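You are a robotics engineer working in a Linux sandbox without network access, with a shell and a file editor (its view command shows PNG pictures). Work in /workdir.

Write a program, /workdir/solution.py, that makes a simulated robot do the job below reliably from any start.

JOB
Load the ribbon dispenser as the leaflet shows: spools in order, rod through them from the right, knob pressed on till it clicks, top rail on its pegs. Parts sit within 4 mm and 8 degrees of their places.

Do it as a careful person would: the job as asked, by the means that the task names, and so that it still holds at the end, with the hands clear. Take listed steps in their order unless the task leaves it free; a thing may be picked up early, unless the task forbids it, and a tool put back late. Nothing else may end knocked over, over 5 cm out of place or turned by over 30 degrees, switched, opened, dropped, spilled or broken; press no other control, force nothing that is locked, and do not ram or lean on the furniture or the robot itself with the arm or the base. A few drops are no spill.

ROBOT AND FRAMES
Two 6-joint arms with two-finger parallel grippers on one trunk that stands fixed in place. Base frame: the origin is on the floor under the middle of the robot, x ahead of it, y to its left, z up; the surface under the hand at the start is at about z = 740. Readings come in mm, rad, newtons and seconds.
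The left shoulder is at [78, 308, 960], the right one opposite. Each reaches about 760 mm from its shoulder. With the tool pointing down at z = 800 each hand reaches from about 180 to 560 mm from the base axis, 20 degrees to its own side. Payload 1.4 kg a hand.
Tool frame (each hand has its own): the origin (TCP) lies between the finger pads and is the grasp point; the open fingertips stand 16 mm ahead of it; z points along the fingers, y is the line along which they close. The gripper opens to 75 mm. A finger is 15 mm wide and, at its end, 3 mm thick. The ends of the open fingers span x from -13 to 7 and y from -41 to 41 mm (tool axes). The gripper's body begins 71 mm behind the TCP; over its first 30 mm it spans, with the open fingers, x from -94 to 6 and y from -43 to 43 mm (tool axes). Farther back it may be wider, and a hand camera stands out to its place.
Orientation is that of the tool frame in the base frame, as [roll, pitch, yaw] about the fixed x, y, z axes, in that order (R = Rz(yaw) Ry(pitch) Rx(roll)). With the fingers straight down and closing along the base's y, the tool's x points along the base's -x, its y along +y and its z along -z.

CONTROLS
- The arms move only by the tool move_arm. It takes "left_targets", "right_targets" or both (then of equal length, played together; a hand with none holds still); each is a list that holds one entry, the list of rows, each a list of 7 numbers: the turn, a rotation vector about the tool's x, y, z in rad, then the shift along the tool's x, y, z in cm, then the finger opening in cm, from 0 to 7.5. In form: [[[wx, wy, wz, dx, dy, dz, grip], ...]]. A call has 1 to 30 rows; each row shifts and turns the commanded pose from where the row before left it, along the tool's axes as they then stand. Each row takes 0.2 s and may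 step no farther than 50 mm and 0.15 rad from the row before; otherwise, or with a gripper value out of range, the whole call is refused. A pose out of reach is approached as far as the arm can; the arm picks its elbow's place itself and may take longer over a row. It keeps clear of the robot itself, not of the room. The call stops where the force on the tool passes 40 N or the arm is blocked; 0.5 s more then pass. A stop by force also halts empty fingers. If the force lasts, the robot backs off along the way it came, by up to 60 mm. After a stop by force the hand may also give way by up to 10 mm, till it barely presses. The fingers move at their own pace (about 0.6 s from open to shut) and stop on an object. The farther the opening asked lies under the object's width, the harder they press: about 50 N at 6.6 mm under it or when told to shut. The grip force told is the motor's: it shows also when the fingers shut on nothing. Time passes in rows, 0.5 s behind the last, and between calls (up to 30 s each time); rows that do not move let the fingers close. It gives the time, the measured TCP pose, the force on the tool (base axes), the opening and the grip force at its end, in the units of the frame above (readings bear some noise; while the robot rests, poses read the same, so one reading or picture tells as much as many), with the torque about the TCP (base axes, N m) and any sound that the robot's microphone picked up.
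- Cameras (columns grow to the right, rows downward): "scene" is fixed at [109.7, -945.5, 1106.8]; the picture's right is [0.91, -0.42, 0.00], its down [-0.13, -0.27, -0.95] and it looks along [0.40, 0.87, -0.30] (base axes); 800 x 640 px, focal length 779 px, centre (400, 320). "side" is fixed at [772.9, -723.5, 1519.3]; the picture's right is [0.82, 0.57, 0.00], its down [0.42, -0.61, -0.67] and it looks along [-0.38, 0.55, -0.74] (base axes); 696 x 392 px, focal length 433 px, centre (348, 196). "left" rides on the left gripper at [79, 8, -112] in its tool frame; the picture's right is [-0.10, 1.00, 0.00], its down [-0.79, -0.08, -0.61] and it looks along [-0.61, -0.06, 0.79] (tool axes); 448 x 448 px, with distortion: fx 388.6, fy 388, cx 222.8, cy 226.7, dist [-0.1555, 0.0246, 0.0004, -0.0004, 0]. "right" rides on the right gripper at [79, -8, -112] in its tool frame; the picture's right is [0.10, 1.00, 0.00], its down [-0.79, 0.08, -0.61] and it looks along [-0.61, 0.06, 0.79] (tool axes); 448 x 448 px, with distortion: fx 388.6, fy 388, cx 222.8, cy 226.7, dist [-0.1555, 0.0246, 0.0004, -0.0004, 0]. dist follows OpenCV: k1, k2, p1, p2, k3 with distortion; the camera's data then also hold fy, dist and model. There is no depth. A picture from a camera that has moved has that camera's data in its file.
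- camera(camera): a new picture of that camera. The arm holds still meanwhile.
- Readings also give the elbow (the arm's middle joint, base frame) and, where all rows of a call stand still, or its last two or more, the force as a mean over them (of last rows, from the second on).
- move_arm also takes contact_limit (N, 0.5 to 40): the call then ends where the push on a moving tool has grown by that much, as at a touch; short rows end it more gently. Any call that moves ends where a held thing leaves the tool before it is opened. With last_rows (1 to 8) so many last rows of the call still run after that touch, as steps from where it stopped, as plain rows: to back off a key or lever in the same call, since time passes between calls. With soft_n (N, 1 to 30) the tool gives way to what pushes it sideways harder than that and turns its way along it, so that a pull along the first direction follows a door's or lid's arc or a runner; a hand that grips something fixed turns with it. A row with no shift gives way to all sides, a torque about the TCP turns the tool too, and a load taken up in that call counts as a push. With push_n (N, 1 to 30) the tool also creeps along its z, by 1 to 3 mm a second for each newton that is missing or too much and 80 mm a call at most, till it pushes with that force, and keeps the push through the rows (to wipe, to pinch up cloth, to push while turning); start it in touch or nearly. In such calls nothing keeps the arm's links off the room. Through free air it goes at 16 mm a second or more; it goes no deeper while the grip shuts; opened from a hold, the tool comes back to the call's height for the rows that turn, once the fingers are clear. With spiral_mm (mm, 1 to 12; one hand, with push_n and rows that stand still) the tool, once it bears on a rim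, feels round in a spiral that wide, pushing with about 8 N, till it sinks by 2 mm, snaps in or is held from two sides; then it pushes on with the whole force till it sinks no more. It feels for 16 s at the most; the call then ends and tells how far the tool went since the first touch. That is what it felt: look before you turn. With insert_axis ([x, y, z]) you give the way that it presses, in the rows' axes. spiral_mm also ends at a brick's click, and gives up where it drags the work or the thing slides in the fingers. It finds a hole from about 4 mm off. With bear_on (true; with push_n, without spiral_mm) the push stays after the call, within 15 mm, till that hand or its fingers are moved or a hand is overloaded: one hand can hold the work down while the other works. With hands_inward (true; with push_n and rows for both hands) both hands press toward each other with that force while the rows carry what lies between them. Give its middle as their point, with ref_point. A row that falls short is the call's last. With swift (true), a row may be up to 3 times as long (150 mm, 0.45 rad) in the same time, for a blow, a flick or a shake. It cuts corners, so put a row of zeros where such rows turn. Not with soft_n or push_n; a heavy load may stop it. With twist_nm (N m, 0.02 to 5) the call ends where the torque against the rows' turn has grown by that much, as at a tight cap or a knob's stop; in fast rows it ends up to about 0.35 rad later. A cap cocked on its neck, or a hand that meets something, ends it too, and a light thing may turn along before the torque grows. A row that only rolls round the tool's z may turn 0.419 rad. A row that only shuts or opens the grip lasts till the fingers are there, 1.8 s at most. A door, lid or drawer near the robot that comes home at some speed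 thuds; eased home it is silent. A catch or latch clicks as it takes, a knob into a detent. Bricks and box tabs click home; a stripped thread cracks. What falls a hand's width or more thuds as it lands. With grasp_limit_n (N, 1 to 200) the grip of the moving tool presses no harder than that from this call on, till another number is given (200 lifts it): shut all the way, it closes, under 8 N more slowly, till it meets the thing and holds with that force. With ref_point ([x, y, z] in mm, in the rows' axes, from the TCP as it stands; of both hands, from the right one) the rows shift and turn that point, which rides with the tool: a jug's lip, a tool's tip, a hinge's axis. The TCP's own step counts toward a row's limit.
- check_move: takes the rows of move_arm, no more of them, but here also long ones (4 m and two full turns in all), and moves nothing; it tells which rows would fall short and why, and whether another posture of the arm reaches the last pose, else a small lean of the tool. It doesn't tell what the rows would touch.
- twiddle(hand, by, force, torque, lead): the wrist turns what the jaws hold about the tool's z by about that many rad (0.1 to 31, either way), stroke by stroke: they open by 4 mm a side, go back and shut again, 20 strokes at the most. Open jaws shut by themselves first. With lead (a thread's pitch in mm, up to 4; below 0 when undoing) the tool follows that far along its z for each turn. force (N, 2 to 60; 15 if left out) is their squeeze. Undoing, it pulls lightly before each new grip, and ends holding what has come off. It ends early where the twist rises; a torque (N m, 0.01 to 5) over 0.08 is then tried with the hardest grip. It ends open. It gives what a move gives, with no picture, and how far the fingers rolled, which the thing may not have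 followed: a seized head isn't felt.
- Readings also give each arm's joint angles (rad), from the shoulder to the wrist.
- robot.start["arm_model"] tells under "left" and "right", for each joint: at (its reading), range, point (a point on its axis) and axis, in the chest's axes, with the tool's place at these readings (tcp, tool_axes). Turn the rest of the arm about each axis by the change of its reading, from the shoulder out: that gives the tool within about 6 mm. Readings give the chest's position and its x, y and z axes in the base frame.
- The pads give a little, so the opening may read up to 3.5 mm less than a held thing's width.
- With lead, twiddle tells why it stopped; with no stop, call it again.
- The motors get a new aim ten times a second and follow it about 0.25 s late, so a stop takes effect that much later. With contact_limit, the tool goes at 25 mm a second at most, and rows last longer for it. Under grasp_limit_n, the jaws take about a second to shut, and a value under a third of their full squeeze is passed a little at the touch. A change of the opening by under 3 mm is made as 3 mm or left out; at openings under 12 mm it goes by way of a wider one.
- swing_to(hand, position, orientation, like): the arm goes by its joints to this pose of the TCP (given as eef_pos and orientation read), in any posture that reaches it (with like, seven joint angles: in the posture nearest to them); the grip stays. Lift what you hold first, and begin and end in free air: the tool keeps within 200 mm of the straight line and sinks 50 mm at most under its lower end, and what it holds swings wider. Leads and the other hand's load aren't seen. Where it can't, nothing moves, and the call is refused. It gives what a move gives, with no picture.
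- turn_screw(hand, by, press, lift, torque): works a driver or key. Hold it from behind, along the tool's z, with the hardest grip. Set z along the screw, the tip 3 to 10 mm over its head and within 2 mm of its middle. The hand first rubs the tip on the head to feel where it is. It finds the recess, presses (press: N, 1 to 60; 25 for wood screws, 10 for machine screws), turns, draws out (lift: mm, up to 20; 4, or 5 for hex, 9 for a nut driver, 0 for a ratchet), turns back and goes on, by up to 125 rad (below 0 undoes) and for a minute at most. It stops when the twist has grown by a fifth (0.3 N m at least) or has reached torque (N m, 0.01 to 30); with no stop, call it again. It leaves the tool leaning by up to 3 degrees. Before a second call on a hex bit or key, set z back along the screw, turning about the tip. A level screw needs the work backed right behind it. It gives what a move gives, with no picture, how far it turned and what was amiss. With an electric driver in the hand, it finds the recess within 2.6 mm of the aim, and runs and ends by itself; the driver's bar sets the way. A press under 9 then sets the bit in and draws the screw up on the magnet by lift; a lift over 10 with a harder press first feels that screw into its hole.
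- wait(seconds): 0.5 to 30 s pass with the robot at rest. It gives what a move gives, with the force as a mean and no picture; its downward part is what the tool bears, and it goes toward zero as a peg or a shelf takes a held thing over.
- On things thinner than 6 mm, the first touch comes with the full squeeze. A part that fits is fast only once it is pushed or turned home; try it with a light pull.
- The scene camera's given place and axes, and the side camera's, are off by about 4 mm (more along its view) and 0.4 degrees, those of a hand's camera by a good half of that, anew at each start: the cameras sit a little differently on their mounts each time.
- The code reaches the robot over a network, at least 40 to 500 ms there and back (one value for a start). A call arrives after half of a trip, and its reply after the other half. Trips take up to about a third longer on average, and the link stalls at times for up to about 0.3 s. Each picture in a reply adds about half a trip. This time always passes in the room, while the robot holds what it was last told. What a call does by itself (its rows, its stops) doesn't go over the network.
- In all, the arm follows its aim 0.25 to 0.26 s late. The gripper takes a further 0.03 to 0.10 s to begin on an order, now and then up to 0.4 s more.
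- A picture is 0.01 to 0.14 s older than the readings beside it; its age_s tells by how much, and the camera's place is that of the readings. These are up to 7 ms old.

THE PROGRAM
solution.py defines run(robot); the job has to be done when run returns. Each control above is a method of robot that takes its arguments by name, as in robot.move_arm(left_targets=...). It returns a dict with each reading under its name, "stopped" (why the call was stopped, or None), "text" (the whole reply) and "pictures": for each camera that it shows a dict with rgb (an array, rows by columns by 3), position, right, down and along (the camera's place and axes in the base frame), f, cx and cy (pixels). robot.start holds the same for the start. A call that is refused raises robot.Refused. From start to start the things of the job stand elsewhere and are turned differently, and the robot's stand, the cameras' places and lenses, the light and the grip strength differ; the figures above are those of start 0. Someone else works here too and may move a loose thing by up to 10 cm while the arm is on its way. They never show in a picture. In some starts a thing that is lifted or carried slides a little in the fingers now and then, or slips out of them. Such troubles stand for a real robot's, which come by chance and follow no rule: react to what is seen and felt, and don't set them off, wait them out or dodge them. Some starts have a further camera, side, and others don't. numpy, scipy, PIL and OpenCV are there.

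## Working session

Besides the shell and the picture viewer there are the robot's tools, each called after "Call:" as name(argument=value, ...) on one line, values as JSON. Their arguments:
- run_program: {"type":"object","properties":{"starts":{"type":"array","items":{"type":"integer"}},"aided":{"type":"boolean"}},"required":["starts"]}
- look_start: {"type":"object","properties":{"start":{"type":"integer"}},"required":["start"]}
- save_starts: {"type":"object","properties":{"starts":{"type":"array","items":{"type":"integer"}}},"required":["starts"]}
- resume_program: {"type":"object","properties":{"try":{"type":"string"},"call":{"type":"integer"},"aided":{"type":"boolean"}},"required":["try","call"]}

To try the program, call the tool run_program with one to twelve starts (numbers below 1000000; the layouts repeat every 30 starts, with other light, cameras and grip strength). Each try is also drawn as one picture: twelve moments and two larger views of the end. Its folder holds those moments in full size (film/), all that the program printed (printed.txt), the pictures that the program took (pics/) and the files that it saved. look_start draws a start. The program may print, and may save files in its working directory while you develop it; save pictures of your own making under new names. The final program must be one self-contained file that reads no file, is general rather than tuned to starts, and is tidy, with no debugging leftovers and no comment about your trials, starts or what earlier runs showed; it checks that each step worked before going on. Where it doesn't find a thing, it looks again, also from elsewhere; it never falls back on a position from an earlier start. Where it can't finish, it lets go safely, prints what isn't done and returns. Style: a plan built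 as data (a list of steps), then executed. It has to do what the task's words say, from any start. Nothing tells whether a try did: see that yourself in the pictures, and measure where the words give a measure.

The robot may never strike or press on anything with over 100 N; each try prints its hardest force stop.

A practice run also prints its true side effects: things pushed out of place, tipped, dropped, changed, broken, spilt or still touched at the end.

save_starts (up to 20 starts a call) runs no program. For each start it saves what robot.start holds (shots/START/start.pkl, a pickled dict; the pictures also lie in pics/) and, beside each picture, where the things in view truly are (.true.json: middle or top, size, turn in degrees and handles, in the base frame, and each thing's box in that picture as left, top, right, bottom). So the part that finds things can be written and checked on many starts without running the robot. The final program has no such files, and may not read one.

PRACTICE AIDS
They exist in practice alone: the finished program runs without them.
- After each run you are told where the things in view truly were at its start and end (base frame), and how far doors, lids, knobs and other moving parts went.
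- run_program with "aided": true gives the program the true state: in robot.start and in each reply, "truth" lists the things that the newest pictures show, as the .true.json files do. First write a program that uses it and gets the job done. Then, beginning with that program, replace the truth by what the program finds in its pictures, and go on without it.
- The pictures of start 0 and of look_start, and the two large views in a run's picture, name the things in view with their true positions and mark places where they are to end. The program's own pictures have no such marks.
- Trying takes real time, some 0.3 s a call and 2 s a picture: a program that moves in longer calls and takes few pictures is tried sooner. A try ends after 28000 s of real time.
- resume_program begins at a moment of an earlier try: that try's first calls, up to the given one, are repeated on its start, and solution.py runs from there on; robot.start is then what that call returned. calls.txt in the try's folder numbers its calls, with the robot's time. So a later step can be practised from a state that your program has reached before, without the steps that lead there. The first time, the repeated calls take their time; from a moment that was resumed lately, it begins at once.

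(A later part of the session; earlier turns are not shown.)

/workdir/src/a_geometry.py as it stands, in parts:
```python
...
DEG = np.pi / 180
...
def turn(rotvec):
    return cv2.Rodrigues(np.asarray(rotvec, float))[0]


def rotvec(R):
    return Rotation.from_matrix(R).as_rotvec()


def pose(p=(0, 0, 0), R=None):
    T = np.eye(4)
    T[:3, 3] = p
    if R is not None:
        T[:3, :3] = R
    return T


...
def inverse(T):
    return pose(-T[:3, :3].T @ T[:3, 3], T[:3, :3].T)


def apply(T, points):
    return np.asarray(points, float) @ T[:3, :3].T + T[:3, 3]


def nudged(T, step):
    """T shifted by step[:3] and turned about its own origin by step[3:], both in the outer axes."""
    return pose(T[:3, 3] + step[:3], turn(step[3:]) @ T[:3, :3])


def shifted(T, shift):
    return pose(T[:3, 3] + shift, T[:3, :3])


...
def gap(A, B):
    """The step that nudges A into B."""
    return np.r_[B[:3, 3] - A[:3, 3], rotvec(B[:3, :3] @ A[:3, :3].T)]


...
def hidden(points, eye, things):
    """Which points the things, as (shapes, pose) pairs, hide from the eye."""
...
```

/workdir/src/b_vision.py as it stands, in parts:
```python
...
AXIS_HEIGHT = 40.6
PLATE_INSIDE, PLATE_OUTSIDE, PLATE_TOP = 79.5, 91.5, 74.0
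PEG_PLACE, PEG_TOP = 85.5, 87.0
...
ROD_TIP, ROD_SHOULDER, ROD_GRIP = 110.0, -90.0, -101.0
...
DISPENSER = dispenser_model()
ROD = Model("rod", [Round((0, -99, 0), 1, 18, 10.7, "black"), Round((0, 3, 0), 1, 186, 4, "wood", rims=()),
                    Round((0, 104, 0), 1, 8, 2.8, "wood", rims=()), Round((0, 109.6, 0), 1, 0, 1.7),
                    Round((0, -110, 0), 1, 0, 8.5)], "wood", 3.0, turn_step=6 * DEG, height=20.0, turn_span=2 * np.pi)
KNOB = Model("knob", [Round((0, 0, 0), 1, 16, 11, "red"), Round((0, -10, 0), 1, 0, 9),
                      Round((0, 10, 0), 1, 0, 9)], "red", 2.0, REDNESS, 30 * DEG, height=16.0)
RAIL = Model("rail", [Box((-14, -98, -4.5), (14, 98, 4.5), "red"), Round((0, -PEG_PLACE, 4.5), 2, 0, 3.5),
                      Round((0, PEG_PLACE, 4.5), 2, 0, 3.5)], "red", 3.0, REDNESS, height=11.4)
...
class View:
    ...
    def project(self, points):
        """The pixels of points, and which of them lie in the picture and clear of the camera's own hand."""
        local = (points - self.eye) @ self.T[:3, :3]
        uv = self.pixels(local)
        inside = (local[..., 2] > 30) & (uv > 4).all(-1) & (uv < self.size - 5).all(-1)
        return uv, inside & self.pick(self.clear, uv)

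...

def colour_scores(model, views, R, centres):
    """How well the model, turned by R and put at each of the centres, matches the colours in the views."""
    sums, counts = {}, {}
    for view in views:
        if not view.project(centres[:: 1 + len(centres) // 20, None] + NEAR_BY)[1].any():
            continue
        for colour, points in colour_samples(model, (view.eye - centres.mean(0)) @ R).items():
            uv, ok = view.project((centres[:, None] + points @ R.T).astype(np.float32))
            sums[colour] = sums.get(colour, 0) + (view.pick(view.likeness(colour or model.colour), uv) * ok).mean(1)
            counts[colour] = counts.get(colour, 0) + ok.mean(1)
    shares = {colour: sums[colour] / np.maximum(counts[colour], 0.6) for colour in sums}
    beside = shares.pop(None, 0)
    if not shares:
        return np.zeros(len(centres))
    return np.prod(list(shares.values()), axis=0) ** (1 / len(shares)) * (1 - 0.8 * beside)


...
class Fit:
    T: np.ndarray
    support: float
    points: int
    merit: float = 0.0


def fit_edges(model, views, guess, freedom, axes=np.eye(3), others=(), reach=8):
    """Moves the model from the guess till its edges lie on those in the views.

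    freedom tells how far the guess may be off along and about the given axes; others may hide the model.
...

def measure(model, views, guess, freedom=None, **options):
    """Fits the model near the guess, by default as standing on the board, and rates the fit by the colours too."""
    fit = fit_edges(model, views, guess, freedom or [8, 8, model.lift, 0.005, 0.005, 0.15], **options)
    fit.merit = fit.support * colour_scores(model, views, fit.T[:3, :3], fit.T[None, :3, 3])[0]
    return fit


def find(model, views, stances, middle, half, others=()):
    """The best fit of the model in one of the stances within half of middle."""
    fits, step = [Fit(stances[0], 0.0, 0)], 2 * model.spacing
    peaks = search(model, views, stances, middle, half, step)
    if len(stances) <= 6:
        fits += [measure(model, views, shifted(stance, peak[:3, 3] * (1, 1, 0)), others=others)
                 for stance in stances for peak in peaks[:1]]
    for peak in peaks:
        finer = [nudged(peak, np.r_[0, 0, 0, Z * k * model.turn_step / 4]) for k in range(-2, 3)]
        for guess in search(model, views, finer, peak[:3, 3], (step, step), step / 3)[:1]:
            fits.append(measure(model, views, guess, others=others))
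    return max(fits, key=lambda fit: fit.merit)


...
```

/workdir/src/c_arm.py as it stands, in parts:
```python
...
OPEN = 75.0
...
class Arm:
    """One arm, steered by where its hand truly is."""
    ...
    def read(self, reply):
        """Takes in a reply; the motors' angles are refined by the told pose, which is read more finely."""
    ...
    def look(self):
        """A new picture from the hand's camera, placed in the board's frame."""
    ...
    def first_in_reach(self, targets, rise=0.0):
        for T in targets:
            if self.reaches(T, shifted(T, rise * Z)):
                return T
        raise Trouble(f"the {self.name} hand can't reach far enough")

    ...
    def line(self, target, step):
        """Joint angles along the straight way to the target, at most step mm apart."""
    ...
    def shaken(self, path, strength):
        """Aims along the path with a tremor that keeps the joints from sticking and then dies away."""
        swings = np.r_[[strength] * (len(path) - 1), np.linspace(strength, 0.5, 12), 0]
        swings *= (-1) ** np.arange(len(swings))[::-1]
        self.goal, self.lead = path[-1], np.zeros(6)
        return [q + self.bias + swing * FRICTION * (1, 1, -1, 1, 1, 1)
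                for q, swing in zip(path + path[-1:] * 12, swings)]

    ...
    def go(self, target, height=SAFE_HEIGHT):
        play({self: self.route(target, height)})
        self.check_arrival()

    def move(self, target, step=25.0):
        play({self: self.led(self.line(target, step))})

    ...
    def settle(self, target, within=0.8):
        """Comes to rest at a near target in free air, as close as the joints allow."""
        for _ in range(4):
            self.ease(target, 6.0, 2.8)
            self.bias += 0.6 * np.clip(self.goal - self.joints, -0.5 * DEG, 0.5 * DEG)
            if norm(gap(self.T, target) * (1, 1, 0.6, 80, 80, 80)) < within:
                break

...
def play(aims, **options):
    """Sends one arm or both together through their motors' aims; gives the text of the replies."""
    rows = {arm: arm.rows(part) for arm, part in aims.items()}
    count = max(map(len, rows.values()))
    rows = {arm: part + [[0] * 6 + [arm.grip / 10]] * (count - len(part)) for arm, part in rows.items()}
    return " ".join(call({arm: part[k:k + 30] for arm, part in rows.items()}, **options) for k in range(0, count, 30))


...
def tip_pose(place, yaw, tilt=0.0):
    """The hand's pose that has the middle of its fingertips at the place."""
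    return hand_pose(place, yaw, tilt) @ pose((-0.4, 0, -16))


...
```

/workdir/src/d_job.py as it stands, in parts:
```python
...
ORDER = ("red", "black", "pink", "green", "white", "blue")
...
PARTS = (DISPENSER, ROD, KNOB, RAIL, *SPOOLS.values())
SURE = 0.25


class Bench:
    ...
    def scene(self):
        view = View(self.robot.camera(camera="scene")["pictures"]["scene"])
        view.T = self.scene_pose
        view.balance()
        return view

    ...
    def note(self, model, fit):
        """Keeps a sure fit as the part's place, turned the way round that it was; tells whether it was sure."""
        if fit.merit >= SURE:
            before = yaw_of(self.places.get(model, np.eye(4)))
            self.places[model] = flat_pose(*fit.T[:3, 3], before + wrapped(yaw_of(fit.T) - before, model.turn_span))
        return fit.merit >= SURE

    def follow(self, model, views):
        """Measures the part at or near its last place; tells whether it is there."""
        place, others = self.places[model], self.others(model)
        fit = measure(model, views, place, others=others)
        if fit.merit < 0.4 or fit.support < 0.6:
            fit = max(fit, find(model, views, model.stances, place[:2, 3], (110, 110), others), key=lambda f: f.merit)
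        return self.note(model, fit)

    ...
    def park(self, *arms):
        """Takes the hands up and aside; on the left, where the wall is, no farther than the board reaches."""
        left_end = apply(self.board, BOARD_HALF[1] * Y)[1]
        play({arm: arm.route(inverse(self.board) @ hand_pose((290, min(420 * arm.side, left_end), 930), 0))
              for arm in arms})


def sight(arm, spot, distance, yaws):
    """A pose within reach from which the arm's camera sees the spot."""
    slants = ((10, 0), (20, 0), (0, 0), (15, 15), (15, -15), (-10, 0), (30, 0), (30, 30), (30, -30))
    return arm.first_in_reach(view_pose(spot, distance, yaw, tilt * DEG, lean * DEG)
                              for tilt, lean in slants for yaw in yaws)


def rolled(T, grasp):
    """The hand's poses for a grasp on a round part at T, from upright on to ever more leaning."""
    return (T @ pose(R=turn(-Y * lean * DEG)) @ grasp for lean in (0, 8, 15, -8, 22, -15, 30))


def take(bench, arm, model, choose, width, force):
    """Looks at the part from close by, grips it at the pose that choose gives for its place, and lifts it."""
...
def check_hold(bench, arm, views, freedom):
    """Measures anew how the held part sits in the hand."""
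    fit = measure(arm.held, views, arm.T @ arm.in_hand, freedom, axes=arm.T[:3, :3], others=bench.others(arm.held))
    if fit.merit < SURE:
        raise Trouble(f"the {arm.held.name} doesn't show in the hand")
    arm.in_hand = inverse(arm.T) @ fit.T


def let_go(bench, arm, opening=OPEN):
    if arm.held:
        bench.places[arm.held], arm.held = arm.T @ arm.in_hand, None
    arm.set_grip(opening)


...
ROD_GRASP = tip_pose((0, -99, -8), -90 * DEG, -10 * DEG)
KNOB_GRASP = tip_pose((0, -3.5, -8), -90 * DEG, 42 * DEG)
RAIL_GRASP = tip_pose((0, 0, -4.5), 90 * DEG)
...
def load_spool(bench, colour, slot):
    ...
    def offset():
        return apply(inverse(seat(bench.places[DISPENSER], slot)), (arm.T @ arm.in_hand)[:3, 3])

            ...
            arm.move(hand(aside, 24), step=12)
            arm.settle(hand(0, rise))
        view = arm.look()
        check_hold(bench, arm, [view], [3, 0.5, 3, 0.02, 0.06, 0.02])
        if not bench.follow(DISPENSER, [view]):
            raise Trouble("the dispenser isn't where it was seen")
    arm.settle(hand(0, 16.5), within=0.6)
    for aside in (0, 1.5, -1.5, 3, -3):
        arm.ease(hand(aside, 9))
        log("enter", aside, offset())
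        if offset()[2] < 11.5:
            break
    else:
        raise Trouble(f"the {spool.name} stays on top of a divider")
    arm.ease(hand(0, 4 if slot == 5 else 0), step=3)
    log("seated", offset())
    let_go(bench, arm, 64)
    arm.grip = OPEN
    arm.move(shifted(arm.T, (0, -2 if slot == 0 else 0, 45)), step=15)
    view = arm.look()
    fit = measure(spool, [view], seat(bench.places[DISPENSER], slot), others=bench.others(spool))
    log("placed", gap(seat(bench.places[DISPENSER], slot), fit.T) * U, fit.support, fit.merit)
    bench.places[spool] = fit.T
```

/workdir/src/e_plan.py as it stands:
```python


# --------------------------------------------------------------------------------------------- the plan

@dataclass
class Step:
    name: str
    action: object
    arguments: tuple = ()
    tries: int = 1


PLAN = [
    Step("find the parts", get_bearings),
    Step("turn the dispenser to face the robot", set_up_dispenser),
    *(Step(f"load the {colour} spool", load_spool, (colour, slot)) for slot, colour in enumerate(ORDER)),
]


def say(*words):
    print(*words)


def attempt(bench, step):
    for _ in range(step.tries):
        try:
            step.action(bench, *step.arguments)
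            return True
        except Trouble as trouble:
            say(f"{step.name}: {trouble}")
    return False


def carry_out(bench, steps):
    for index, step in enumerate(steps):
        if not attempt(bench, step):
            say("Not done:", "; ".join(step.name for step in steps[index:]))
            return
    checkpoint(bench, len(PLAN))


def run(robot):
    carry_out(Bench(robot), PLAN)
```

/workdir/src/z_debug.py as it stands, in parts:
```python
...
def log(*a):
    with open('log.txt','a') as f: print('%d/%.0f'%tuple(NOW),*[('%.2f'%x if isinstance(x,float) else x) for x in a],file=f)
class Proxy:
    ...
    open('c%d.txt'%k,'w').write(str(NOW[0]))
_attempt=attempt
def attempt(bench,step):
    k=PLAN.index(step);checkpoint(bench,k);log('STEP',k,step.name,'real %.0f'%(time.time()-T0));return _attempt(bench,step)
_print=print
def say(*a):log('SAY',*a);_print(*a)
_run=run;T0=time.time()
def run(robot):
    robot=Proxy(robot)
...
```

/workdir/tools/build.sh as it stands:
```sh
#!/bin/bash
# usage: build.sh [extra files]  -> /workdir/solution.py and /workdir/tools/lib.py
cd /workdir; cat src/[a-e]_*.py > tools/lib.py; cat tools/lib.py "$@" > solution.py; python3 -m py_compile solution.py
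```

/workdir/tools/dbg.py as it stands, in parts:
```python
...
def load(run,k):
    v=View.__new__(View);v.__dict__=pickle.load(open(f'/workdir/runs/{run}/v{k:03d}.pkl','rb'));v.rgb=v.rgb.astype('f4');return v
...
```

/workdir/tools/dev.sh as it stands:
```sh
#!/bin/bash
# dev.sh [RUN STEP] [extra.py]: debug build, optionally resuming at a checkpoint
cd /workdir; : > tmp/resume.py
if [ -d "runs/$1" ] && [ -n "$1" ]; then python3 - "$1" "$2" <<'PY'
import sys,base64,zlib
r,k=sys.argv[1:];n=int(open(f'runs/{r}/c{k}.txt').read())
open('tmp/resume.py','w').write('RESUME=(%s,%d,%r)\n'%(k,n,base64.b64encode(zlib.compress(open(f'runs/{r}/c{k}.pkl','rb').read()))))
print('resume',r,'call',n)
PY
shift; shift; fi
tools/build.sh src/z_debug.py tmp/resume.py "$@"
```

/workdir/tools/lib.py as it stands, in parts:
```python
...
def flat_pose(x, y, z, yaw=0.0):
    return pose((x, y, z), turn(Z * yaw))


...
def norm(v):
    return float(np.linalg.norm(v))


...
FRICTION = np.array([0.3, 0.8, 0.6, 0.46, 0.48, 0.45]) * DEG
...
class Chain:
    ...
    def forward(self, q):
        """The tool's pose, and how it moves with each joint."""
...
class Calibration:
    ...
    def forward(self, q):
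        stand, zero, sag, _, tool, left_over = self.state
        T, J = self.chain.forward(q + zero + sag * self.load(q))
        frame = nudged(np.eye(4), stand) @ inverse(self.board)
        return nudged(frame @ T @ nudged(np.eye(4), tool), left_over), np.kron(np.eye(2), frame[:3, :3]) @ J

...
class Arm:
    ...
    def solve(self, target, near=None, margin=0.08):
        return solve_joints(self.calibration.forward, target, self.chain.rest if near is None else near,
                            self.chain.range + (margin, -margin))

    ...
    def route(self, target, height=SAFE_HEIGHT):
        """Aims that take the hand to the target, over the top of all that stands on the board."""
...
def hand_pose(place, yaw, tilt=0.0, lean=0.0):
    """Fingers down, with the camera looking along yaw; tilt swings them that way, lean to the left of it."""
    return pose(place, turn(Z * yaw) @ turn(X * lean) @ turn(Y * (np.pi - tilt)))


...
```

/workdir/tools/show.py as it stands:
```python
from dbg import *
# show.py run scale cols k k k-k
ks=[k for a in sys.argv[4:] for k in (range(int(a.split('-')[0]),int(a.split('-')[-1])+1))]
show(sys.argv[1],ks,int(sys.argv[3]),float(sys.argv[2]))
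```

```bash
cd /workdir; cat > tools/ed.py <<'EOF'
def sub(f,a,b):
    f='/workdir/src/'+{'a':'a_geometry.py','b':'b_vision.py','c':'c_arm.py','d':'d_job.py','e':'e_plan.py','z':'z_debug.py'}[f]
    s=open(f).read();assert s.count(a)==1,(f,a,s.count(a));open(f,'w').write(s.replace(a,b))
def put(f,start,end,text):
    """replace from the line starting with `start` up to (not including) the line starting with `end` (None = EOF)"""
    f='/workdir/src/'+{'a':'a_geometry.py','b':'b_vision.py','c':'c_arm.py','d':'d_job.py','e':'e_plan.py','z':'z_debug.py'}[f]
    s=open(f).read();assert s.count('\n'+start)==1,(f,start,s.count('\n'+start));i=s.index('\n'+start)+1
    j=len(s) if end is None else s.index('\n'+end,i)+1
    open(f,'w').write(s[:i]+text+s[j:])
EOF
cd tools; python3 - <<'EOF'
from ed import *
sub('b','def colour_scores(model, views, R, centres):','def colour_scores(model, views, R, centres, others=()):')
sub('b','''            uv, ok = view.project((centres[:, None] + points @ R.T).astype(np.float32))
''','''            spots = (centres[:, None] + points @ R.T).astype(np.float32)
            uv, ok = view.project(spots)
            ok &= ~hidden(spots[0], view.eye, others)
''')
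put('b','def measure(','def find(','''def measure(model, views, guess, freedom=None, others=(), **options):
    """Fits the model near the guess, by default as standing on the board, and rates the fit by the colours too."""
    fit = fit_edges(model, views, guess, freedom or [8, 8, model.lift, 0.005, 0.005, 0.15], others=others, **options)
    fit.merit = fit.support * colour_scores(model, views, fit.T[:3, :3], fit.T[None, :3, 3], others)[0]
    return fit


''')
sub('b','''    merit: float = 0.0
''','''    merit: float = 0.0

    @property
    def sure(self):
        return self.merit >= 0.25 or (self.support >= 0.75 and self.points >= 50)
''')
sub('d','SURE = 0.25\n','')
sub('d','        if fit.merit >= SURE:','        if fit.sure:')
sub('d','        return fit.merit >= SURE','        return fit.sure')
sub('d','        if fit.merit < 0.4 or fit.support < 0.6:','        if fit.support < 0.65 or not fit.sure:')
sub('d','    if fit.merit < SURE:','    if not fit.sure:')
sub('d','KNOB_GRASP = tip_pose((0, -3.5, -8), -90 * DEG, 42 * DEG)','KNOB_GRASP = tip_pose((0, -1.5, -7), -90 * DEG, 36 * DEG)')
sub('d','''        arm.ease(hand(aside, 9))
''','''        arm.ease(hand(aside, 7))
''')
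sub('d','if offset()[2] < 11.5:','if offset()[2] < 12:')
sub('d','arm.ease(hand(0, 4 if slot == 5 else 0), step=3)','arm.ease(hand(0, 3 if slot == 5 else -1), step=3)')
s=open('/workdir/src/d_job.py').read()
s+='''

def on_axis(bench, y):
    return bench.places[DISPENSER] @ pose((0, y, AXIS_HEIGHT))


def in_dispenser(bench, arm, point=(0, 0, 0)):
    """Where a point of the held part is, in the dispenser's frame."""
    return apply(inverse(bench.places[DISPENSER]) @ arm.T @ arm.in_hand, point)


def insert_rod(bench):
    arm, watcher = bench.right, bench.left

    def hand(tip):
        return on_axis(bench, tip - ROD_TIP) @ inverse(arm.in_hand)

    bench.park(watcher)
    take(bench, arm, ROD, lambda T: arm.first_in_reach(rolled(T, ROD_GRASP), 45), 21.4, 60)
    arm.in_hand = arm.in_hand @ pose(R=turn(Y * rotvec(ROD_GRASP[:3, :3] @ arm.in_hand[:3, :3])[1]).T)
    arm.go(hand(-PLATE_OUTSIDE - 25))
    D = bench.places[DISPENSER]
    watcher.go(sight(watcher, apply(D, (0, -110, 40)), 270, DEG * np.array([-30, -45, -15, -60])))
    arm.settle(hand(-PLATE_OUTSIDE - 25))
    views = [arm.look(), watcher.look(), bench.scene()]
    check_hold(bench, arm, views, [3, 0.5, 3, 0.02, 0.05, 0.02])
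    bench.follow(DISPENSER, views[:2])
    watcher.go(sight(watcher, apply(D, (0, 80, 30)), 230, DEG * np.array([-45, -60, -30, -90])))
    arm.settle(hand(-PLATE_OUTSIDE - 6))
    for tip in (-70, -10, 60, 95, 108):
        arm.ease(hand(tip), step=4)
        log("rod", tip, in_dispenser(bench, arm, Y * ROD_TIP), in_dispenser(bench, arm, Y * ROD_GRIP), arm.force)
        bench.follow(DISPENSER, [watcher.look()])


def press_knob(bench):
    arm, holder = bench.left, bench.right

    def hand(face):
        return on_axis(bench, face + 10) @ inverse(arm.in_hand)

    take(bench, arm, KNOB, lambda T: arm.first_in_reach(rolled(T, KNOB_GRASP), 45), 22, 60)
    arm.in_hand = arm.in_hand @ pose(R=turn(Y * rotvec(KNOB_GRASP[:3, :3] @ arm.in_hand[:3, :3])[1]).T)
    arm.go(shifted(hand(125), 25 * Z))
    view = arm.look()
    check_hold(bench, arm, [view], [3, 0.5, 3, 0.02, 0.06, 0.02])
    bench.follow(DISPENSER, [view])
    arm.move(hand(120), 10)
    arm.settle(hand(114))
    view = arm.look()
    check_hold(bench, arm, [view], [3, 0.5, 3, 0.02, 0.06, 0.02])
    arm.settle(hand(112))
    targets = {arm: hand(97), holder: holder.T}
    aims = dict(targets)
    for k in range(14):
        text = play({a: a.shaken(a.line(T, 2), 2.0) for a, T in aims.items()})
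        log("press", k, in_dispenser(bench, arm, -10 * Y), in_dispenser(bench, holder, ROD_TIP * Y), arm.force, holder.force)
        for a, T in targets.items():
            miss = gap(a.T, T)
            log("   ", a.name, miss * U, gap(T, aims[a]) * U, (a.goal - a.joints) / DEG)
            aims[a] = nudged(aims[a], 0.7 * miss * (1, 0, 1, 1, 1, 1) - np.r_[3 * a.side * Y, 0, 0, 0])
        if k % 3 == 0:
            arm.look()
        if "click" in text:
            break
    arm.look()
    play({a: a.shaken(a.line(a.T, 2), 2.0) for a in aims})
    log("relaxed", in_dispenser(bench, arm, -10 * Y), in_dispenser(bench, holder, ROD_TIP * Y), arm.force, holder.force)
    let_go(bench, arm, 45)
    let_go(bench, holder, 45)
    arm.move(shifted(arm.T, (0, 15, 50)))
    holder.move(shifted(holder.T, (0, -5, 60)))
    arm.look()
    arm.grip = holder.grip = OPEN


def fit_rail(bench):
    arm, watcher = bench.right, bench.left

    def hand(height):
        return bench.places[DISPENSER] @ pose(height * Z) @ inverse(arm.in_hand)

    bench.park(watcher)
    take(bench, arm, RAIL, lambda T: T @ RAIL_GRASP, 28, 40)
    arm.go(hand(103))
    watcher.go(sight(watcher, apply(bench.places[DISPENSER], (0, 90, 70)), 200, DEG * np.array([-45, -60, -30, -90])))
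    arm.settle(hand(97))
    views = [arm.look(), watcher.look()]
    check_hold(bench, arm, views, [3, 0.5, 3, 0.02, 0.05, 0.02])
    bench.follow(DISPENSER, views)
    arm.settle(hand(94), within=0.5)
    log("rail", in_dispenser(bench, arm, Y * PEG_PLACE), in_dispenser(bench, arm, -Y * PEG_PLACE))
    for height in (85, 76):
        arm.ease(hand(height), step=1.0)
        log("rail", in_dispenser(bench, arm, Y * PEG_PLACE), in_dispenser(bench, arm, -Y * PEG_PLACE), arm.force)
        views = [arm.look(), watcher.look()]
        check_hold(bench, arm, views, [3, 0.5, 3, 0.02, 0.05, 0.02])
    let_go(bench, arm, 50)
    arm.move(shifted(arm.T, 40 * Z))
    arm.grip = OPEN
    bench.park(*bench.arms)
'''
open('/workdir/src/d_job.py','w').write(s)
sub('e','''enumerate(ORDER)),
''','''enumerate(ORDER)),
    Step("push the rod through", insert_rod),
    Step("press the knob on", press_knob),
    Step("put the rail on its pegs", fit_rail),
''')
sub('z','_attempt=attempt\n','''_attempt=attempt
_ease=Arm.ease
def ease(self,target,*a,**o):
    _ease(self,target,*a,**o)
    with open('ease.txt','a') as f:print(NOW[0],self.name,a,o,(gap(target,self.T)*U).round(1),'q',((self.joints-self.goal)/DEG).round(2),'bias',(self.bias/DEG).round(2),file=f)
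Arm.ease=ease
''')
EOF
cd ..; tools/dev.sh 012_start0 5
```

```text
resume 012_start0 call 154
```

Call:
resume_program(try="012_start0", call=154)

```text
start 0: the program ran to its end; ended at 484 s after 28 calls; force stops 0; side effects: disp green is still touched; picture: runs/013_start0/film.png
truly, at the start (base frame, mm): ribbon dispenser middle [433.0, -196.0, 789.0], turned 86.0 degrees; red satin spool middle [499.0, 106.0, 774.0], turned -115.0 degrees; black satin spool middle [409.0, 50.0, 774.0], turned -114.0 degrees; pink satin spool middle [498.0, -6.0, 774.0], turned -113.0 degrees; green satin spool middle [499.0, 162.0, 774.0], turned -116.0 degrees; white satin spool middle [409.0, 106.0, 774.0], turned -115.0 degrees; blue satin spool middle [499.0, 50.0, 774.0], turned -114.0 degrees; spool rod middle [513.0, -413.0, 766.0], turned -180.0 degrees; red top rail middle [303.0, -413.0, 757.0], turned -90.0 degrees; red end knob middle [309.0, 27.0, 763.0], turned -90.0 degrees; grey project board middle [403.0, -173.0, 753.0], turned -90.0 degrees; yellow satin spool middle [409.0, 162.0, 774.0], turned -116.0 degrees; ribbon dispenser leaflet middle [732.0, -259.0, 873.0], turned -78.0 degrees
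truly, at the end (base frame, mm): ribbon dispenser middle [374.0, -99.0, 789.0], turned -90.0 degrees; red satin spool middle [374.0, -32.0, 786.0], turned 0.0 degrees; black satin spool middle [374.0, -58.0, 786.0], turned 0.0 degrees; pink satin spool middle [374.0, -86.0, 786.0], turned -180.0 degrees; green satin spool middle [376.0, -119.0, 801.0], turned -95.0 degrees; white satin spool middle [409.0, 106.0, 774.0], turned -12.0 degrees; blue satin spool middle [499.0, 50.0, 774.0], turned -13.0 degrees; spool rod middle [513.0, -413.0, 766.0], turned -180.0 degrees; red top rail middle [303.0, -413.0, 757.0], turned -90.0 degrees; red end knob middle [309.0, 27.0, 763.0], turned -91.0 degrees; grey project board middle [403.0, -173.0, 753.0], turned -90.0 degrees; yellow satin spool middle [409.0, 162.0, 774.0], turned -12.0 degrees; ribbon dispenser leaflet middle [732.0, -259.0, 873.0], turned -78.0 degrees
load the green spool: the green spool stays on top of a divider
Not done: load the green spool; load the white spool; load the blue spool; push the rod through; press the knob on; put the rail on its pegs
```

```bash
cd /workdir; cut -c1-150 runs/013_start0/log.txt; cat runs/013_start0/ease.txt; cd tools; python3 show.py 013_start0 1.5 3 1-3
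```

```text
154/0 STEP 5 load the green spool real 310
157/409  look 0 left True [-0.5 -0.8  0.3 -0.   0.  -0. ] creep 0.2 at [ 94. 356. 100.] grip 74.90
157/409   fit green spool [-0.2 -0.3 -0.2 -0.   0.  -0.2] sup 0.90 merit 0.82 n 136
163/423  look 1 left True [ 0.  -0.4  0.2  0.  -0.1 -0. ] creep 0.1 at [ 95. 340.  35.] grip 74.90
163/423   fit green spool [-0.   0.2  0.4  0.  -0.  -0.3] sup 0.84 merit 0.64 n 129
167/433  look 2 left True [-0.1  0.9 -1.2  0.2  0.1  0. ] creep 2.1 at [-29.  64. 112.] grip 49.40
167/433   fit green spool [ 0.1  0.   0.   0.2  0.  -0.2] sup 0.84 merit 0.61 n 97
167/433   fit dispenser [ 0.1 -0.3 -0.1  0.  -0.   0. ] sup 0.93 merit 0.31 n 131
173/447  look 3 left True [-0.  -0.5  0.1 -0.2  0.  -0.1] creep 0.1 at [-30.  65.  66.] grip 49.40
173/447   fit green spool [-0.1 -0.1  0.1  0.3  0.   0.2] sup 0.74 merit 0.48 n 72
173/447   fit dispenser [-0.  -0.5 -0.1 -0.1 -0.  -0. ] sup 0.99 merit 0.00 n 90
178/467 enter 0 [ 1.99 -4.54 13.89]
179/471 enter 1.50 [ 2.96 -2.59 13.73]
180/475 enter -1.50 [ 1.61 -5.59 13.89]
181/480 enter 3 [ 2.85 -2.14 13.4 ]
182/484 enter -3 [ 1.87 -5.7  13.31]
182/484 SAY load the green spool: the green spool stays on top of a divider
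182/484 SAY Not done: load the green spool; load the white spool; load the blue spool; push the rod through; press the knob on; put the rail on its pe
182/484 END real 380
159 left (6.0, 2.8) {} [ 2.2 -0.4  2.3  0.1 -0.2 -0.2] q [ 0.03  0.13 -0.85  0.66  0.13 -0.23] bias [ 0.22  0.16 -0.71  0.09  0.14  0.09]
160 left (6.0, 2.8) {} [ 1.1 -0.1  0.8  0.  -0.  -0. ] q [-0.02  0.11 -0.42  0.3   0.01 -0.03] bias [ 0.2   0.08 -0.41 -0.21  0.07  0.23]
161 left (6.0, 2.8) {} [-0.   0.2  0.4  0.2  0.1 -0.1] q [ 0.07  0.06 -0.23  0.32  0.21 -0.03] bias [ 0.21  0.01 -0.16 -0.39  0.06  0.25]
169 left (6.0, 2.8) {} [ 0.  -1.3  0.4 -0.3 -0.2 -0. ] q [ 0.06 -0.15  0.25 -0.49 -0.07  0.06] bias [ 0.17 -0.02 -0.02 -0.58 -0.07  0.27]
170 left (6.0, 2.8) {} [-1.6 -0.6  0.2 -0.1  0.1 -0.2] q [ 0.14 -0.12  0.17 -0.04 -0.13 -0.04] bias [ 0.13  0.07 -0.17 -0.29 -0.03  0.23]
171 left (6.0, 2.8) {} [-0.6  0.2 -0.4 -0.1  0.1  0. ] q [ 0.01 -0.1   0.29 -0.19 -0.09  0.05] bias [ 0.05  0.14 -0.27 -0.27  0.05  0.25]
174 left (6.0, 2.8) {} [ 1.   0.1 -0.3 -0.1 -0.1  0.2] q [-0.1  -0.02  0.14 -0.31  0.01  0.11] bias [ 0.04  0.2  -0.44 -0.15  0.11  0.22]
175 left (6.0, 2.8) {} [-0.2 -0.1 -1.2  0.   0.  -0. ] q [ 0.02  0.12  0.06 -0.14  0.   -0.  ] bias [ 0.1   0.22 -0.53  0.04  0.1   0.15]
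176 left (6.0, 2.8) {} [-0.5  1.1 -1.   0.1  0.2  0.1] q [-0.05 -0.    0.22 -0.   -0.03  0.04] bias [ 0.09  0.15 -0.56  0.12  0.1   0.16]
177 left (6.0, 2.8) {} [-0.2  0.   0.2  0.1  0.  -0.3] q [ 0.03  0.11 -0.29  0.38 -0.01 -0.25] bias [ 0.12  0.15 -0.7   0.12  0.12  0.13]
178 left () {} [ 1.9 -4.4  6.8 -1.  -0.7 -0.2] q [ 0.07 -0.58 -0.33 -0.34 -0.15 -0.03] bias [ 0.1   0.08 -0.52 -0.1   0.13  0.28]
179 left () {} [ 2.9 -4.   6.6 -1.1 -0.7 -0.1] q [-0.02 -0.57 -0.3  -0.42 -0.1  -0.1 ] bias [ 0.1   0.08 -0.52 -0.1   0.13  0.28]
180 left () {} [ 1.5 -4.   6.8 -0.9 -0.6  0. ] q [ 0.1  -0.61 -0.3  -0.23 -0.05  0.15] bias [ 0.1   0.08 -0.52 -0.1   0.13  0.28]
181 left () {} [ 2.8 -5.   6.3 -1.3 -0.7 -0.1] q [ 0.02 -0.54 -0.24 -0.71 -0.23  0.  ] bias [ 0.1   0.08 -0.52 -0.1   0.13  0.28]
182 left () {} [ 1.8 -2.6  6.2 -0.9 -0.4  0.1] q [-0.06 -0.69 -0.01 -0.32 -0.19  0.08] bias [ 0.1   0.08 -0.52 -0.1   0.13  0.28]
```

View /workdir/tmp/a.png

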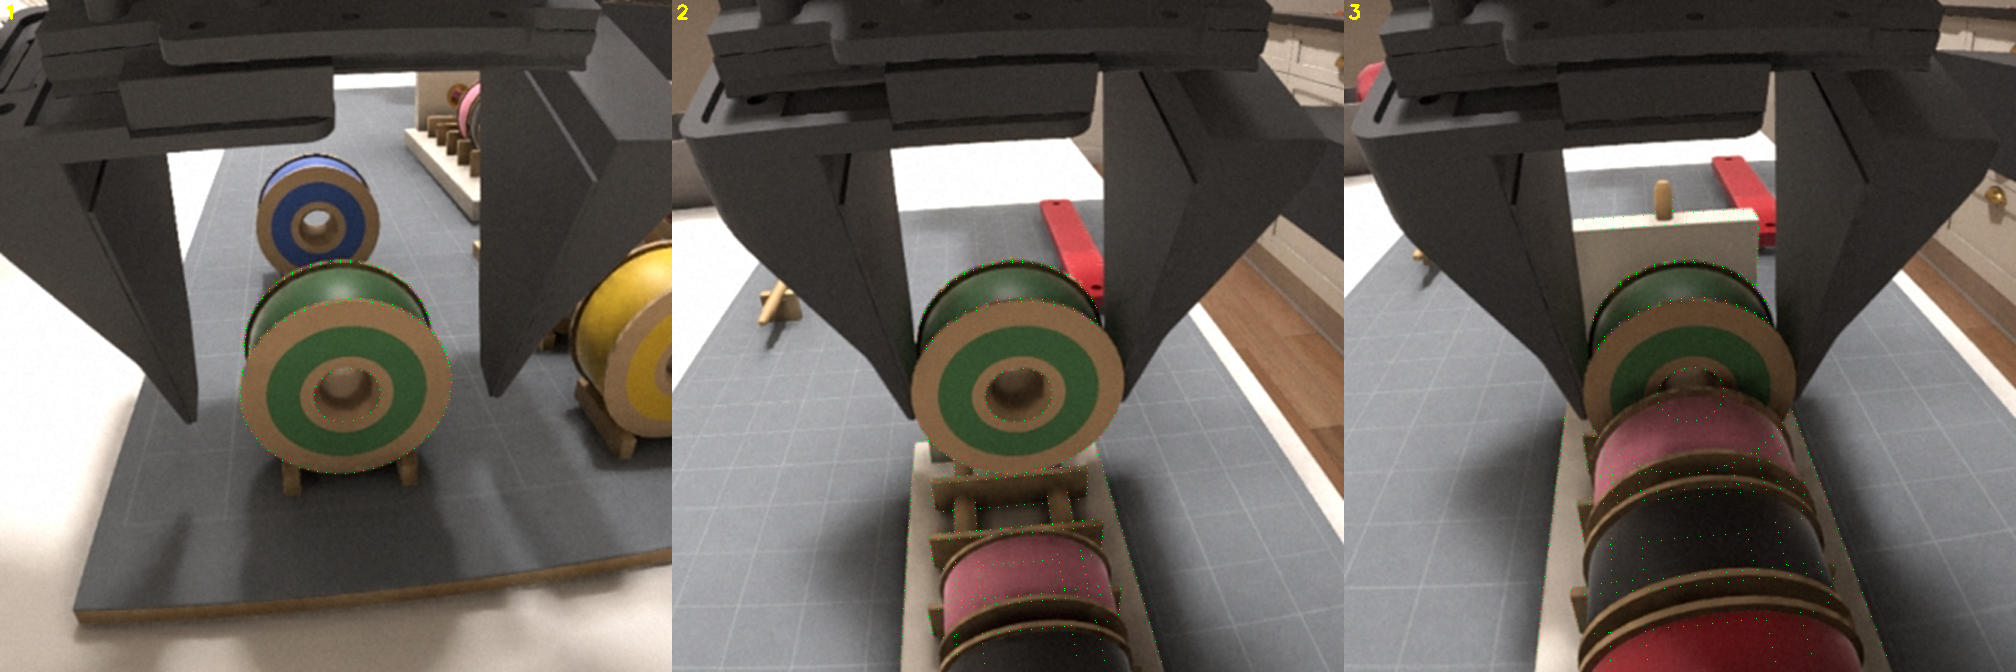

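```bash
cd /workdir; cat > tmp/exp6.py <<'EOF'
def run(robot):
    robot=Proxy(robot);B=flat_pose(400,-170,746);arms=[Arm(robot,n,B) for n in('left','right')]
    tg=[hand_pose((-30,140,150),-90*DEG,22*DEG),hand_pose((-30,-200,150),-90*DEG,-10*DEG)]
    play({a:a.route(T,200) for a,T in zip(arms,tg)})
    def alt(a,b,n,per=1):
        amp=np.geomspace(a,b,n);return [x*(-1)**(k//per) for k,x in enumerate(amp)]
    V={'A':np.linspace(2.8,.5,12)*(-1)**np.arange(12),'B':alt(2.2,.6,24,2),'C':alt(5,.7,24),'D':alt(3,.9,24),'E':alt(2.2,.6,24),'F':alt(4,.7,12),'G':alt(6,1.5,24)}
    rng=np.random.default_rng(0);out=[]
    for rep in range(8):
        for name,sw in V.items():
            offs=[rng.choice([-1,1],6)*1.0*DEG for a in arms];qs=[a.solve(T) for a,T in zip(arms,tg)]
            play({a:[q+1.5*o,q+1.5*o,q+o,q+.5*o]+[q+s*FRICTION*(1,1,-1,1,1,1) for s in sw]+[q] for a,q,o in zip(arms,qs,offs)})
            for a,q,T,o in zip(arms,qs,tg,offs):out.append((name,a.name,(a.motors-q)/DEG,gap(T,a.calibration.forward(a.motors)[0])*U,np.sign(o)))
    pickle.dump(out,open('out.pkl','wb'))
EOF
tools/dev.sh tmp/exp6.py; cat > tools/t_dith.py <<'EOF'
from dbg import *
o=pickle.load(open(f'/workdir/runs/{sys.argv[1]}/out.pkl','rb'))
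for h in('left','right'):
  for n in sorted({e[0] for e in o}):
    q=np.array([e[2] for e in o if e[:2]==(n,h)]);p=np.array([e[3] for e in o if e[:2]==(n,h)])
    print(h,n,'mean',q.mean(0),'sd',q.std(0),'tcp sd',p.std(0)[:3])
EOF
```

```text
(no output)
```

Call:
run_program(starts=[0])

```text
start 0: the program ran to its end; ended at 356 s after 65 calls; force stops 0; side effects: none; picture: runs/014_start0/film.png
truly, at the start (base frame, mm): ribbon dispenser middle [433.0, -196.0, 789.0], turned 86.0 degrees; red satin spool middle [499.0, 106.0, 774.0], turned -115.0 degrees; black satin spool middle [409.0, 50.0, 774.0], turned -114.0 degrees; pink satin spool middle [498.0, -6.0, 774.0], turned -113.0 degrees; green satin spool middle [499.0, 162.0, 774.0], turned -116.0 degrees; white satin spool middle [409.0, 106.0, 774.0], turned -115.0 degrees; blue satin spool middle [499.0, 50.0, 774.0], turned -114.0 degrees; spool rod middle [513.0, -413.0, 766.0], turned -180.0 degrees; red top rail middle [303.0, -413.0, 757.0], turned -90.0 degrees; red end knob middle [309.0, 27.0, 763.0], turned -90.0 degrees; grey project board middle [403.0, -173.0, 753.0], turned -90.0 degrees; yellow satin spool middle [409.0, 162.0, 774.0], turned -116.0 degrees; ribbon dispenser leaflet middle [732.0, -259.0, 873.0], turned -78.0 degrees
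truly, at the end (base frame, mm): ribbon dispenser middle [433.0, -196.0, 789.0], turned 86.0 degrees; red satin spool middle [499.0, 106.0, 774.0], turned -115.0 degrees; black satin spool middle [409.0, 50.0, 774.0], turned -114.0 degrees; pink satin spool middle [498.0, -6.0, 774.0], turned -113.0 degrees; green satin spool middle [499.0, 162.0, 774.0], turned -116.0 degrees; white satin spool middle [409.0, 106.0, 774.0], turned -115.0 degrees; blue satin spool middle [499.0, 50.0, 774.0], turned -114.0 degrees; spool rod middle [513.0, -413.0, 766.0], turned -180.0 degrees; red top rail middle [303.0, -413.0, 757.0], turned -90.0 degrees; red end knob middle [309.0, 27.0, 763.0], turned -90.0 degrees; grey project board middle [403.0, -173.0, 753.0], turned -90.0 degrees; yellow satin spool middle [409.0, 162.0, 774.0], turned -116.0 degrees; ribbon dispenser leaflet middle [732.0, -259.0, 873.0], turned -78.0 degrees
```

```bash
cd /workdir/tools; python3 t_dith.py 014_start0
```

```text
left A mean [ 0.33 -0.23  1.06 -0.68  0.13  0.51] sd [0.17 0.22 0.57 0.52 0.06 0.36] tcp sd [1.48 0.7  0.99]
left B mean [ 0.3  -0.21  1.02 -0.79  0.13  0.66] sd [0.16 0.23 0.63 0.51 0.12 0.38] tcp sd [1.58 0.82 1.39]
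left C mean [ 0.3  -0.24  1.15 -0.81  0.08  0.58] sd [0.15 0.19 0.47 0.38 0.08 0.34] tcp sd [1.47 0.66 0.74]
left D mean [ 0.35 -0.23  1.12 -0.71  0.13  0.6 ] sd [0.14 0.22 0.55 0.46 0.11 0.38] tcp sd [1.34 0.58 0.91]
left E mean [ 0.36 -0.25  1.18 -0.73  0.14  0.66] sd [0.17 0.26 0.59 0.49 0.13 0.42] tcp sd [1.43 0.45 1.15]
left F mean [ 0.38 -0.17  1.13 -0.81  0.15  0.68] sd [0.16 0.23 0.6  0.45 0.1  0.39] tcp sd [1.65 0.61 1.07]
left G mean [ 0.31 -0.58  1.53 -1.02  0.03  0.59] sd [0.19 0.25 0.55 0.43 0.1  0.4 ] tcp sd [1.68 0.67 1.14]
right A mean [ 0.06  0.68 -0.55  0.19  0.02 -0.03] sd [0.08 0.41 0.44 0.17 0.05 0.09] tcp sd [1.44 0.35 0.68]
right B mean [ 0.06  0.7  -0.63  0.32  0.02  0.07] sd [0.07 0.44 0.44 0.13 0.09 0.05] tcp sd [1.43 0.57 0.99]
right C mean [ 0.05  0.77 -0.72  0.26  0.03 -0.06] sd [0.06 0.42 0.46 0.12 0.06 0.05] tcp sd [1.44 0.64 0.63]
right D mean [ 0.04  0.75 -0.69  0.29  0.04 -0.14] sd [0.06 0.39 0.41 0.12 0.06 0.08] tcp sd [1.28 0.47 0.51]
right E mean [ 0.08  0.77 -0.62  0.22  0.04 -0.03] sd [0.05 0.44 0.45 0.1  0.05 0.07] tcp sd [1.46 0.74 0.78]
right F mean [ 0.09  0.74 -0.59  0.16  0.05 -0.11] sd [0.08 0.43 0.42 0.1  0.08 0.09] tcp sd [1.58 0.62 0.87]
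right G mean [ 0.02  0.55 -0.51  0.11 -0.03 -0.17] sd [0.08 0.38 0.4  0.17 0.1  0.1 ] tcp sd [1.28 0.42 0.59]
```

```bash
cd /workdir/tools; python3 - <<'EOF'
from dbg import *
o=pickle.load(open('/workdir/runs/014_start0/out.pkl','rb'))
for h in('left','right'):
    E=[e for e in o if e[1]==h]
    for e in E[:8]+E[-8:]:print(h,e[0],e[2],e[3],e[4].astype(int))
    P=np.array([e[3] for e in E]);t=np.arange(len(E));res=P-np.c_[t,t*0+1]@np.polyfit(t,P,1);Q=np.array([e[2] for e in E]);rq=Q-np.c_[t,t*0+1]@np.polyfit(t,Q,1)
    for n in 'ABCDEFG':
        m=np.array([e[0]==n for e in E]);print(n,'tcp mean',res[m].mean(0)[:3],'sd',res[m].std(0)[:3],'q sd',rq[m].std(0))
EOF
```

```text
left A [ 0.08  0.08  0.06  0.04  0.14 -0.04] [-0.53  0.25 -0.96  0.22  0.02 -0.07] [ 1  1  1 -1 -1 -1]
left B [ 0.06  0.11  0.38 -0.27  0.19  0.15] [-0.61  0.65 -2.55  0.28  0.08  0.13] [1 1 1 1 1 1]
left C [-0.    0.1   0.36 -0.06  0.01  0.04] [-1.1   1.15 -2.45  0.28  0.29  0.05] [-1  1  1 -1  1  1]
left D [0.07 0.11 0.27 0.16 0.02 0.07] [-1.9   1.15 -2.25  0.39  0.39  0.01] [-1 -1 -1 -1 -1 -1]
left E [ 0.12  0.25  0.43 -0.16  0.04  0.12] [-1.88  0.66 -3.96  0.39  0.39  0.01] [-1  1  1 -1 -1  1]
left F [ 0.21  0.19  0.32 -0.12  0.01  0.19] [-2.2  -0.25 -2.98  0.28  0.34 -0.03] [ 1  1  1 -1  1 -1]
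left G [-0.03 -0.24  0.8  -0.43 -0.14 -0.02] [-1.41  1.15 -1.85 -0.01  0.18 -0.02] [-1 -1  1  1 -1  1]
left A [0.13 0.01 0.5  0.05 0.01 0.02] [-2.6   1.15 -2.56  0.39  0.39 -0.11] [ 1  1  1 -1  1 -1]
left G [ 0.46 -0.71  2.21 -1.35  0.16  0.91] [-6.07  0.96 -4.77  0.21  0.33  0.43] [ 1  1  1 -1 -1 -1]
left A [ 0.6  -0.58  1.78 -1.45  0.22  1.04] [-5.2  -1.34 -3.69 -0.01  0.07  0.42] [ 1 -1 -1  1  1 -1]
left B [ 0.54 -0.67  2.2  -1.73  0.35  1.19] [-5.28 -0.23 -4.88  0.1   0.07  0.65] [ 1  1  1  1 -1 -1]
left C [ 0.46 -0.53  1.76 -1.09 -0.02  1.01] [-5.88 -0.04 -4.08  0.1   0.49  0.48] [ 1  1 -1  1  1  1]
left D [ 0.55 -0.56  1.86 -1.15  0.15  1.04] [-6.18 -0.04 -4.28  0.21  0.38  0.47] [ 1  1  1 -1  1  1]
left E [ 0.69 -0.61  1.88 -1.3   0.35  1.17] [-6.29 -0.84 -3.99  0.22  0.17  0.49] [ 1 -1  1  1 -1  1]
left F [ 0.58 -0.52  1.93 -1.59  0.16  1.37] [-5.58 -1.23 -4.7  -0.02  0.28  0.73] [-1  1 -1 -1  1 -1]
left G [ 0.63 -0.99  2.15 -1.61  0.18  1.33] [-6.21 -1.14 -2.29 -0.18  0.06  0.65] [ 1  1 -1 -1 -1  1]
A tcp mean [-0.1   0.01  0.  ] sd [0.49 0.55 0.47] q sd [0.04 0.05 0.11 0.13 0.05 0.09]
B tcp mean [ 0.45 -0.3   0.18] sd [0.32 0.77 0.92] q sd [0.05 0.08 0.21 0.14 0.12 0.06]
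C tcp mean [ 0.12  0.02 -0.22] sd [0.58 0.58 0.49] q sd [0.08 0.07 0.2  0.2  0.09 0.1 ]
D tcp mean [-0.19  0.02 -0.16] sd [0.48 0.6  0.4 ] q sd [0.07 0.07 0.11 0.16 0.09 0.09]
E tcp mean [-0.27  0.18 -0.22] sd [0.28 0.37 0.92] q sd [0.05 0.09 0.13 0.14 0.09 0.09]
F tcp mean [ 0.03 -0.27 -0.48] sd [0.66 0.66 0.51] q sd [0.08 0.07 0.13 0.14 0.07 0.08]
G tcp mean [-0.05  0.33  0.89] sd [0.75 0.58 0.85] q sd [0.09 0.13 0.18 0.13 0.07 0.09]
right A [-0.08  0.1   0.02  0.04 -0.08 -0.04] [-0.36 -0.06 -0.47  0.14  0.11 -0.05] [-1 -1 -1  1  1  1]
right B [0.05 0.11 0.1  0.04 0.08 0.14] [-0.65  0.44 -0.97  0.03  0.27 -0.08] [ 1  1 -1  1  1 -1]
right C [ 0.    0.2  -0.11  0.19 -0.03 -0.09] [-0.36  0.24 -0.47  0.14  0.22  0.09] [ 1 -1 -1  1 -1  1]
right D [-0.01  0.15 -0.04  0.1   0.07 -0.03] [-0.45 -0.06 -0.67  0.03  0.22  0.03] [-1 -1 -1  1  1  1]
right E [ 0.03  0.19 -0.06  0.13 -0.04 -0.06] [-0.35  0.44 -0.67  0.14  0.22  0.09] [ 1  1 -1  1  1  1]
right F [-0.01  0.13 -0.03  0.02  0.02 -0.07] [-0.16 -0.06 -0.57  0.03  0.11  0.07] [ 1  1  1  1 -1 -1]
right G [-0.07 -0.02  0.13 -0.14  0.02 -0.22] [-0.36 -0.36 -0.46 -0.03 -0.06  0.15] [ 1 -1  1  1 -1 -1]
right A [-0.02  0.17  0.   -0.08  0.01  0.09] [ 0.15 -0.16 -0.97  0.03  0.11 -0.11] [-1  1 -1 -1  1  1]
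right G [ 0.02  1.01 -0.96  0.31 -0.12 -0.31] [ 2.55 -0.76 -1.48  0.25  0.22  0.32] [ 1 -1 -1 -1 -1 -1]
right A [ 0.19  1.12 -0.88  0.06  0.1   0.09] [ 3.17 -0.55 -2.77  0.03  0.34  0.11] [-1  1 -1  1 -1  1]
right B [ 0.12  1.36 -1.13  0.39  0.12 -0.02] [ 2.78 -0.85 -2.98  0.14  0.61  0.16] [-1  1  1  1 -1  1]
right C [ 0.07  1.37 -1.35  0.32  0.12 -0.14] [ 3.96 -1.75 -2.27  0.03  0.34  0.22] [-1 -1  1 -1 -1 -1]
right D [ 0.15  1.23 -1.21  0.4   0.16 -0.08] [ 3.16 -1.05 -2.07  0.03  0.45  0.24] [ 1 -1 -1  1 -1 -1]
right E [-0.    1.43 -1.25  0.34  0.08 -0.02] [ 3.37 -1.75 -2.88  0.15  0.5   0.02] [-1 -1  1  1  1 -1]
right F [ 0.13  1.39 -1.34  0.14  0.12 -0.05] [ 4.66 -1.65 -2.57 -0.03  0.23  0.2 ] [ 1  1 -1 -1  1 -1]
right G [ 0.11  1.05 -1.01  0.19  0.08 -0.15] [ 3.16 -1.05 -1.87  0.03  0.22  0.26] [ 1 -1  1 -1  1  1]
A tcp mean [ 0.14  0.01 -0.18] sd [0.42 0.28 0.24] q sd [0.04 0.1  0.16 0.15 0.04 0.09]
B tcp mean [-0.01  0.08  0.09] sd [0.43 0.36 0.62] q sd [0.06 0.06 0.13 0.11 0.09 0.04]
C tcp mean [ 0.41 -0.25  0.04] sd [0.48 0.25 0.24] q sd [0.05 0.07 0.13 0.08 0.04 0.05]
D tcp mean [-0.01 -0.14  0.08] sd [0.25 0.23 0.16] q sd [0.06 0.05 0.06 0.07 0.07 0.08]
E tcp mean [-0.1   0.13 -0.32] sd [0.39 0.33 0.34] q sd [0.06 0.08 0.12 0.07 0.04 0.07]
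F tcp mean [-0.14  0.19 -0.24] sd [0.49 0.37 0.36] q sd [0.06 0.06 0.1  0.11 0.06 0.09]
G tcp mean [-0.28 -0.02  0.53] sd [0.48 0.37 0.3 ] q sd [0.06 0.09 0.12 0.14 0.1  0.11]
```

```bash
cd /workdir; cat > tmp/exp7.py <<'EOF'
QU=[None]
def rows(self, aims):
    rows = []
    for q in aims:
        start = self.aim
        whole = gap(start, self.chain.forward(q)[0])
        count = int(max(norm(whole[:3]) / 48, norm(whole[3:]) / 0.145)) + 1
        for k in range(count):
            aim = nudged(start, whole * (k + 1) / count)
            step = inverse(self.aim) @ aim
            w,d=rotvec(step[:3, :3]),step[:3, 3] / 10
            if QU[0]:w,d=w.round(3),d.round(2)
            self.aim=self.aim@pose(d*10,turn(w))
            rows.append([*w.tolist(), *d.tolist(), self.grip / 10])
    return rows
Arm.rows=rows
def run(robot):
    robot=Proxy(robot);B=flat_pose(400,-170,746);arms=[Arm(robot,n,B) for n in('left','right')]
    tg=[hand_pose((-30,140,150),-90*DEG,22*DEG),hand_pose((-30,-200,150),-90*DEG,-10*DEG)]
    play({a:a.route(T,200) for a,T in zip(arms,tg)})
    sw=[x*(-1)**k for k,x in enumerate(np.geomspace(3,.9,24))]
    rng=np.random.default_rng(0);qs=[a.solve(T) for a,T in zip(arms,tg)]
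    def dith(tag):
        play({a:[q+s*FRICTION*(1,1,-1,1,1,1) for s in sw]+[q] for a,q in zip(arms,qs)})
        log(tag,*[(gap(T,a.calibration.forward(a.motors)[0])*U).round(1) for a,T in zip(arms,tg)])
    QU[0]=1;dith('start')
    for k in range(20):
        play({a:[q+s*FRICTION*(1,1,-1,1,1,1) for s in sw]+[q] for a,q in zip(arms,qs)})
    dith('rounded');QU[0]=0
    for k in range(20):
        play({a:[q+s*FRICTION*(1,1,-1,1,1,1) for s in sw]+[q] for a,q in zip(arms,qs)})
    dith('plain')
    for k in range(20):
        play({a:[q] for a,q in zip(arms,qs)})
    dith('still calls')
    for k in range(20):
        play({a:[q+3*FRICTION,q] for a,q in zip(arms,qs)})
    dith('short calls')
    for k in range(6):
        play({a:a.route(shifted(T,(30,120*a.side,0)),200)+a.route(T,200)+[q] for a,q,T in zip(arms,qs,tg)})
    dith('long moves')
    for a in arms:
        r=robot.swing_to(hand=a.name,position=a.aim[:3,3].tolist(),orientation=Rotation.from_matrix(a.aim[:3,:3]).as_euler('xyz').tolist());a.read(r)
    dith('swung');dith('again')
EOF
tools/dev.sh tmp/exp7.py
```

```text
(no output)
```

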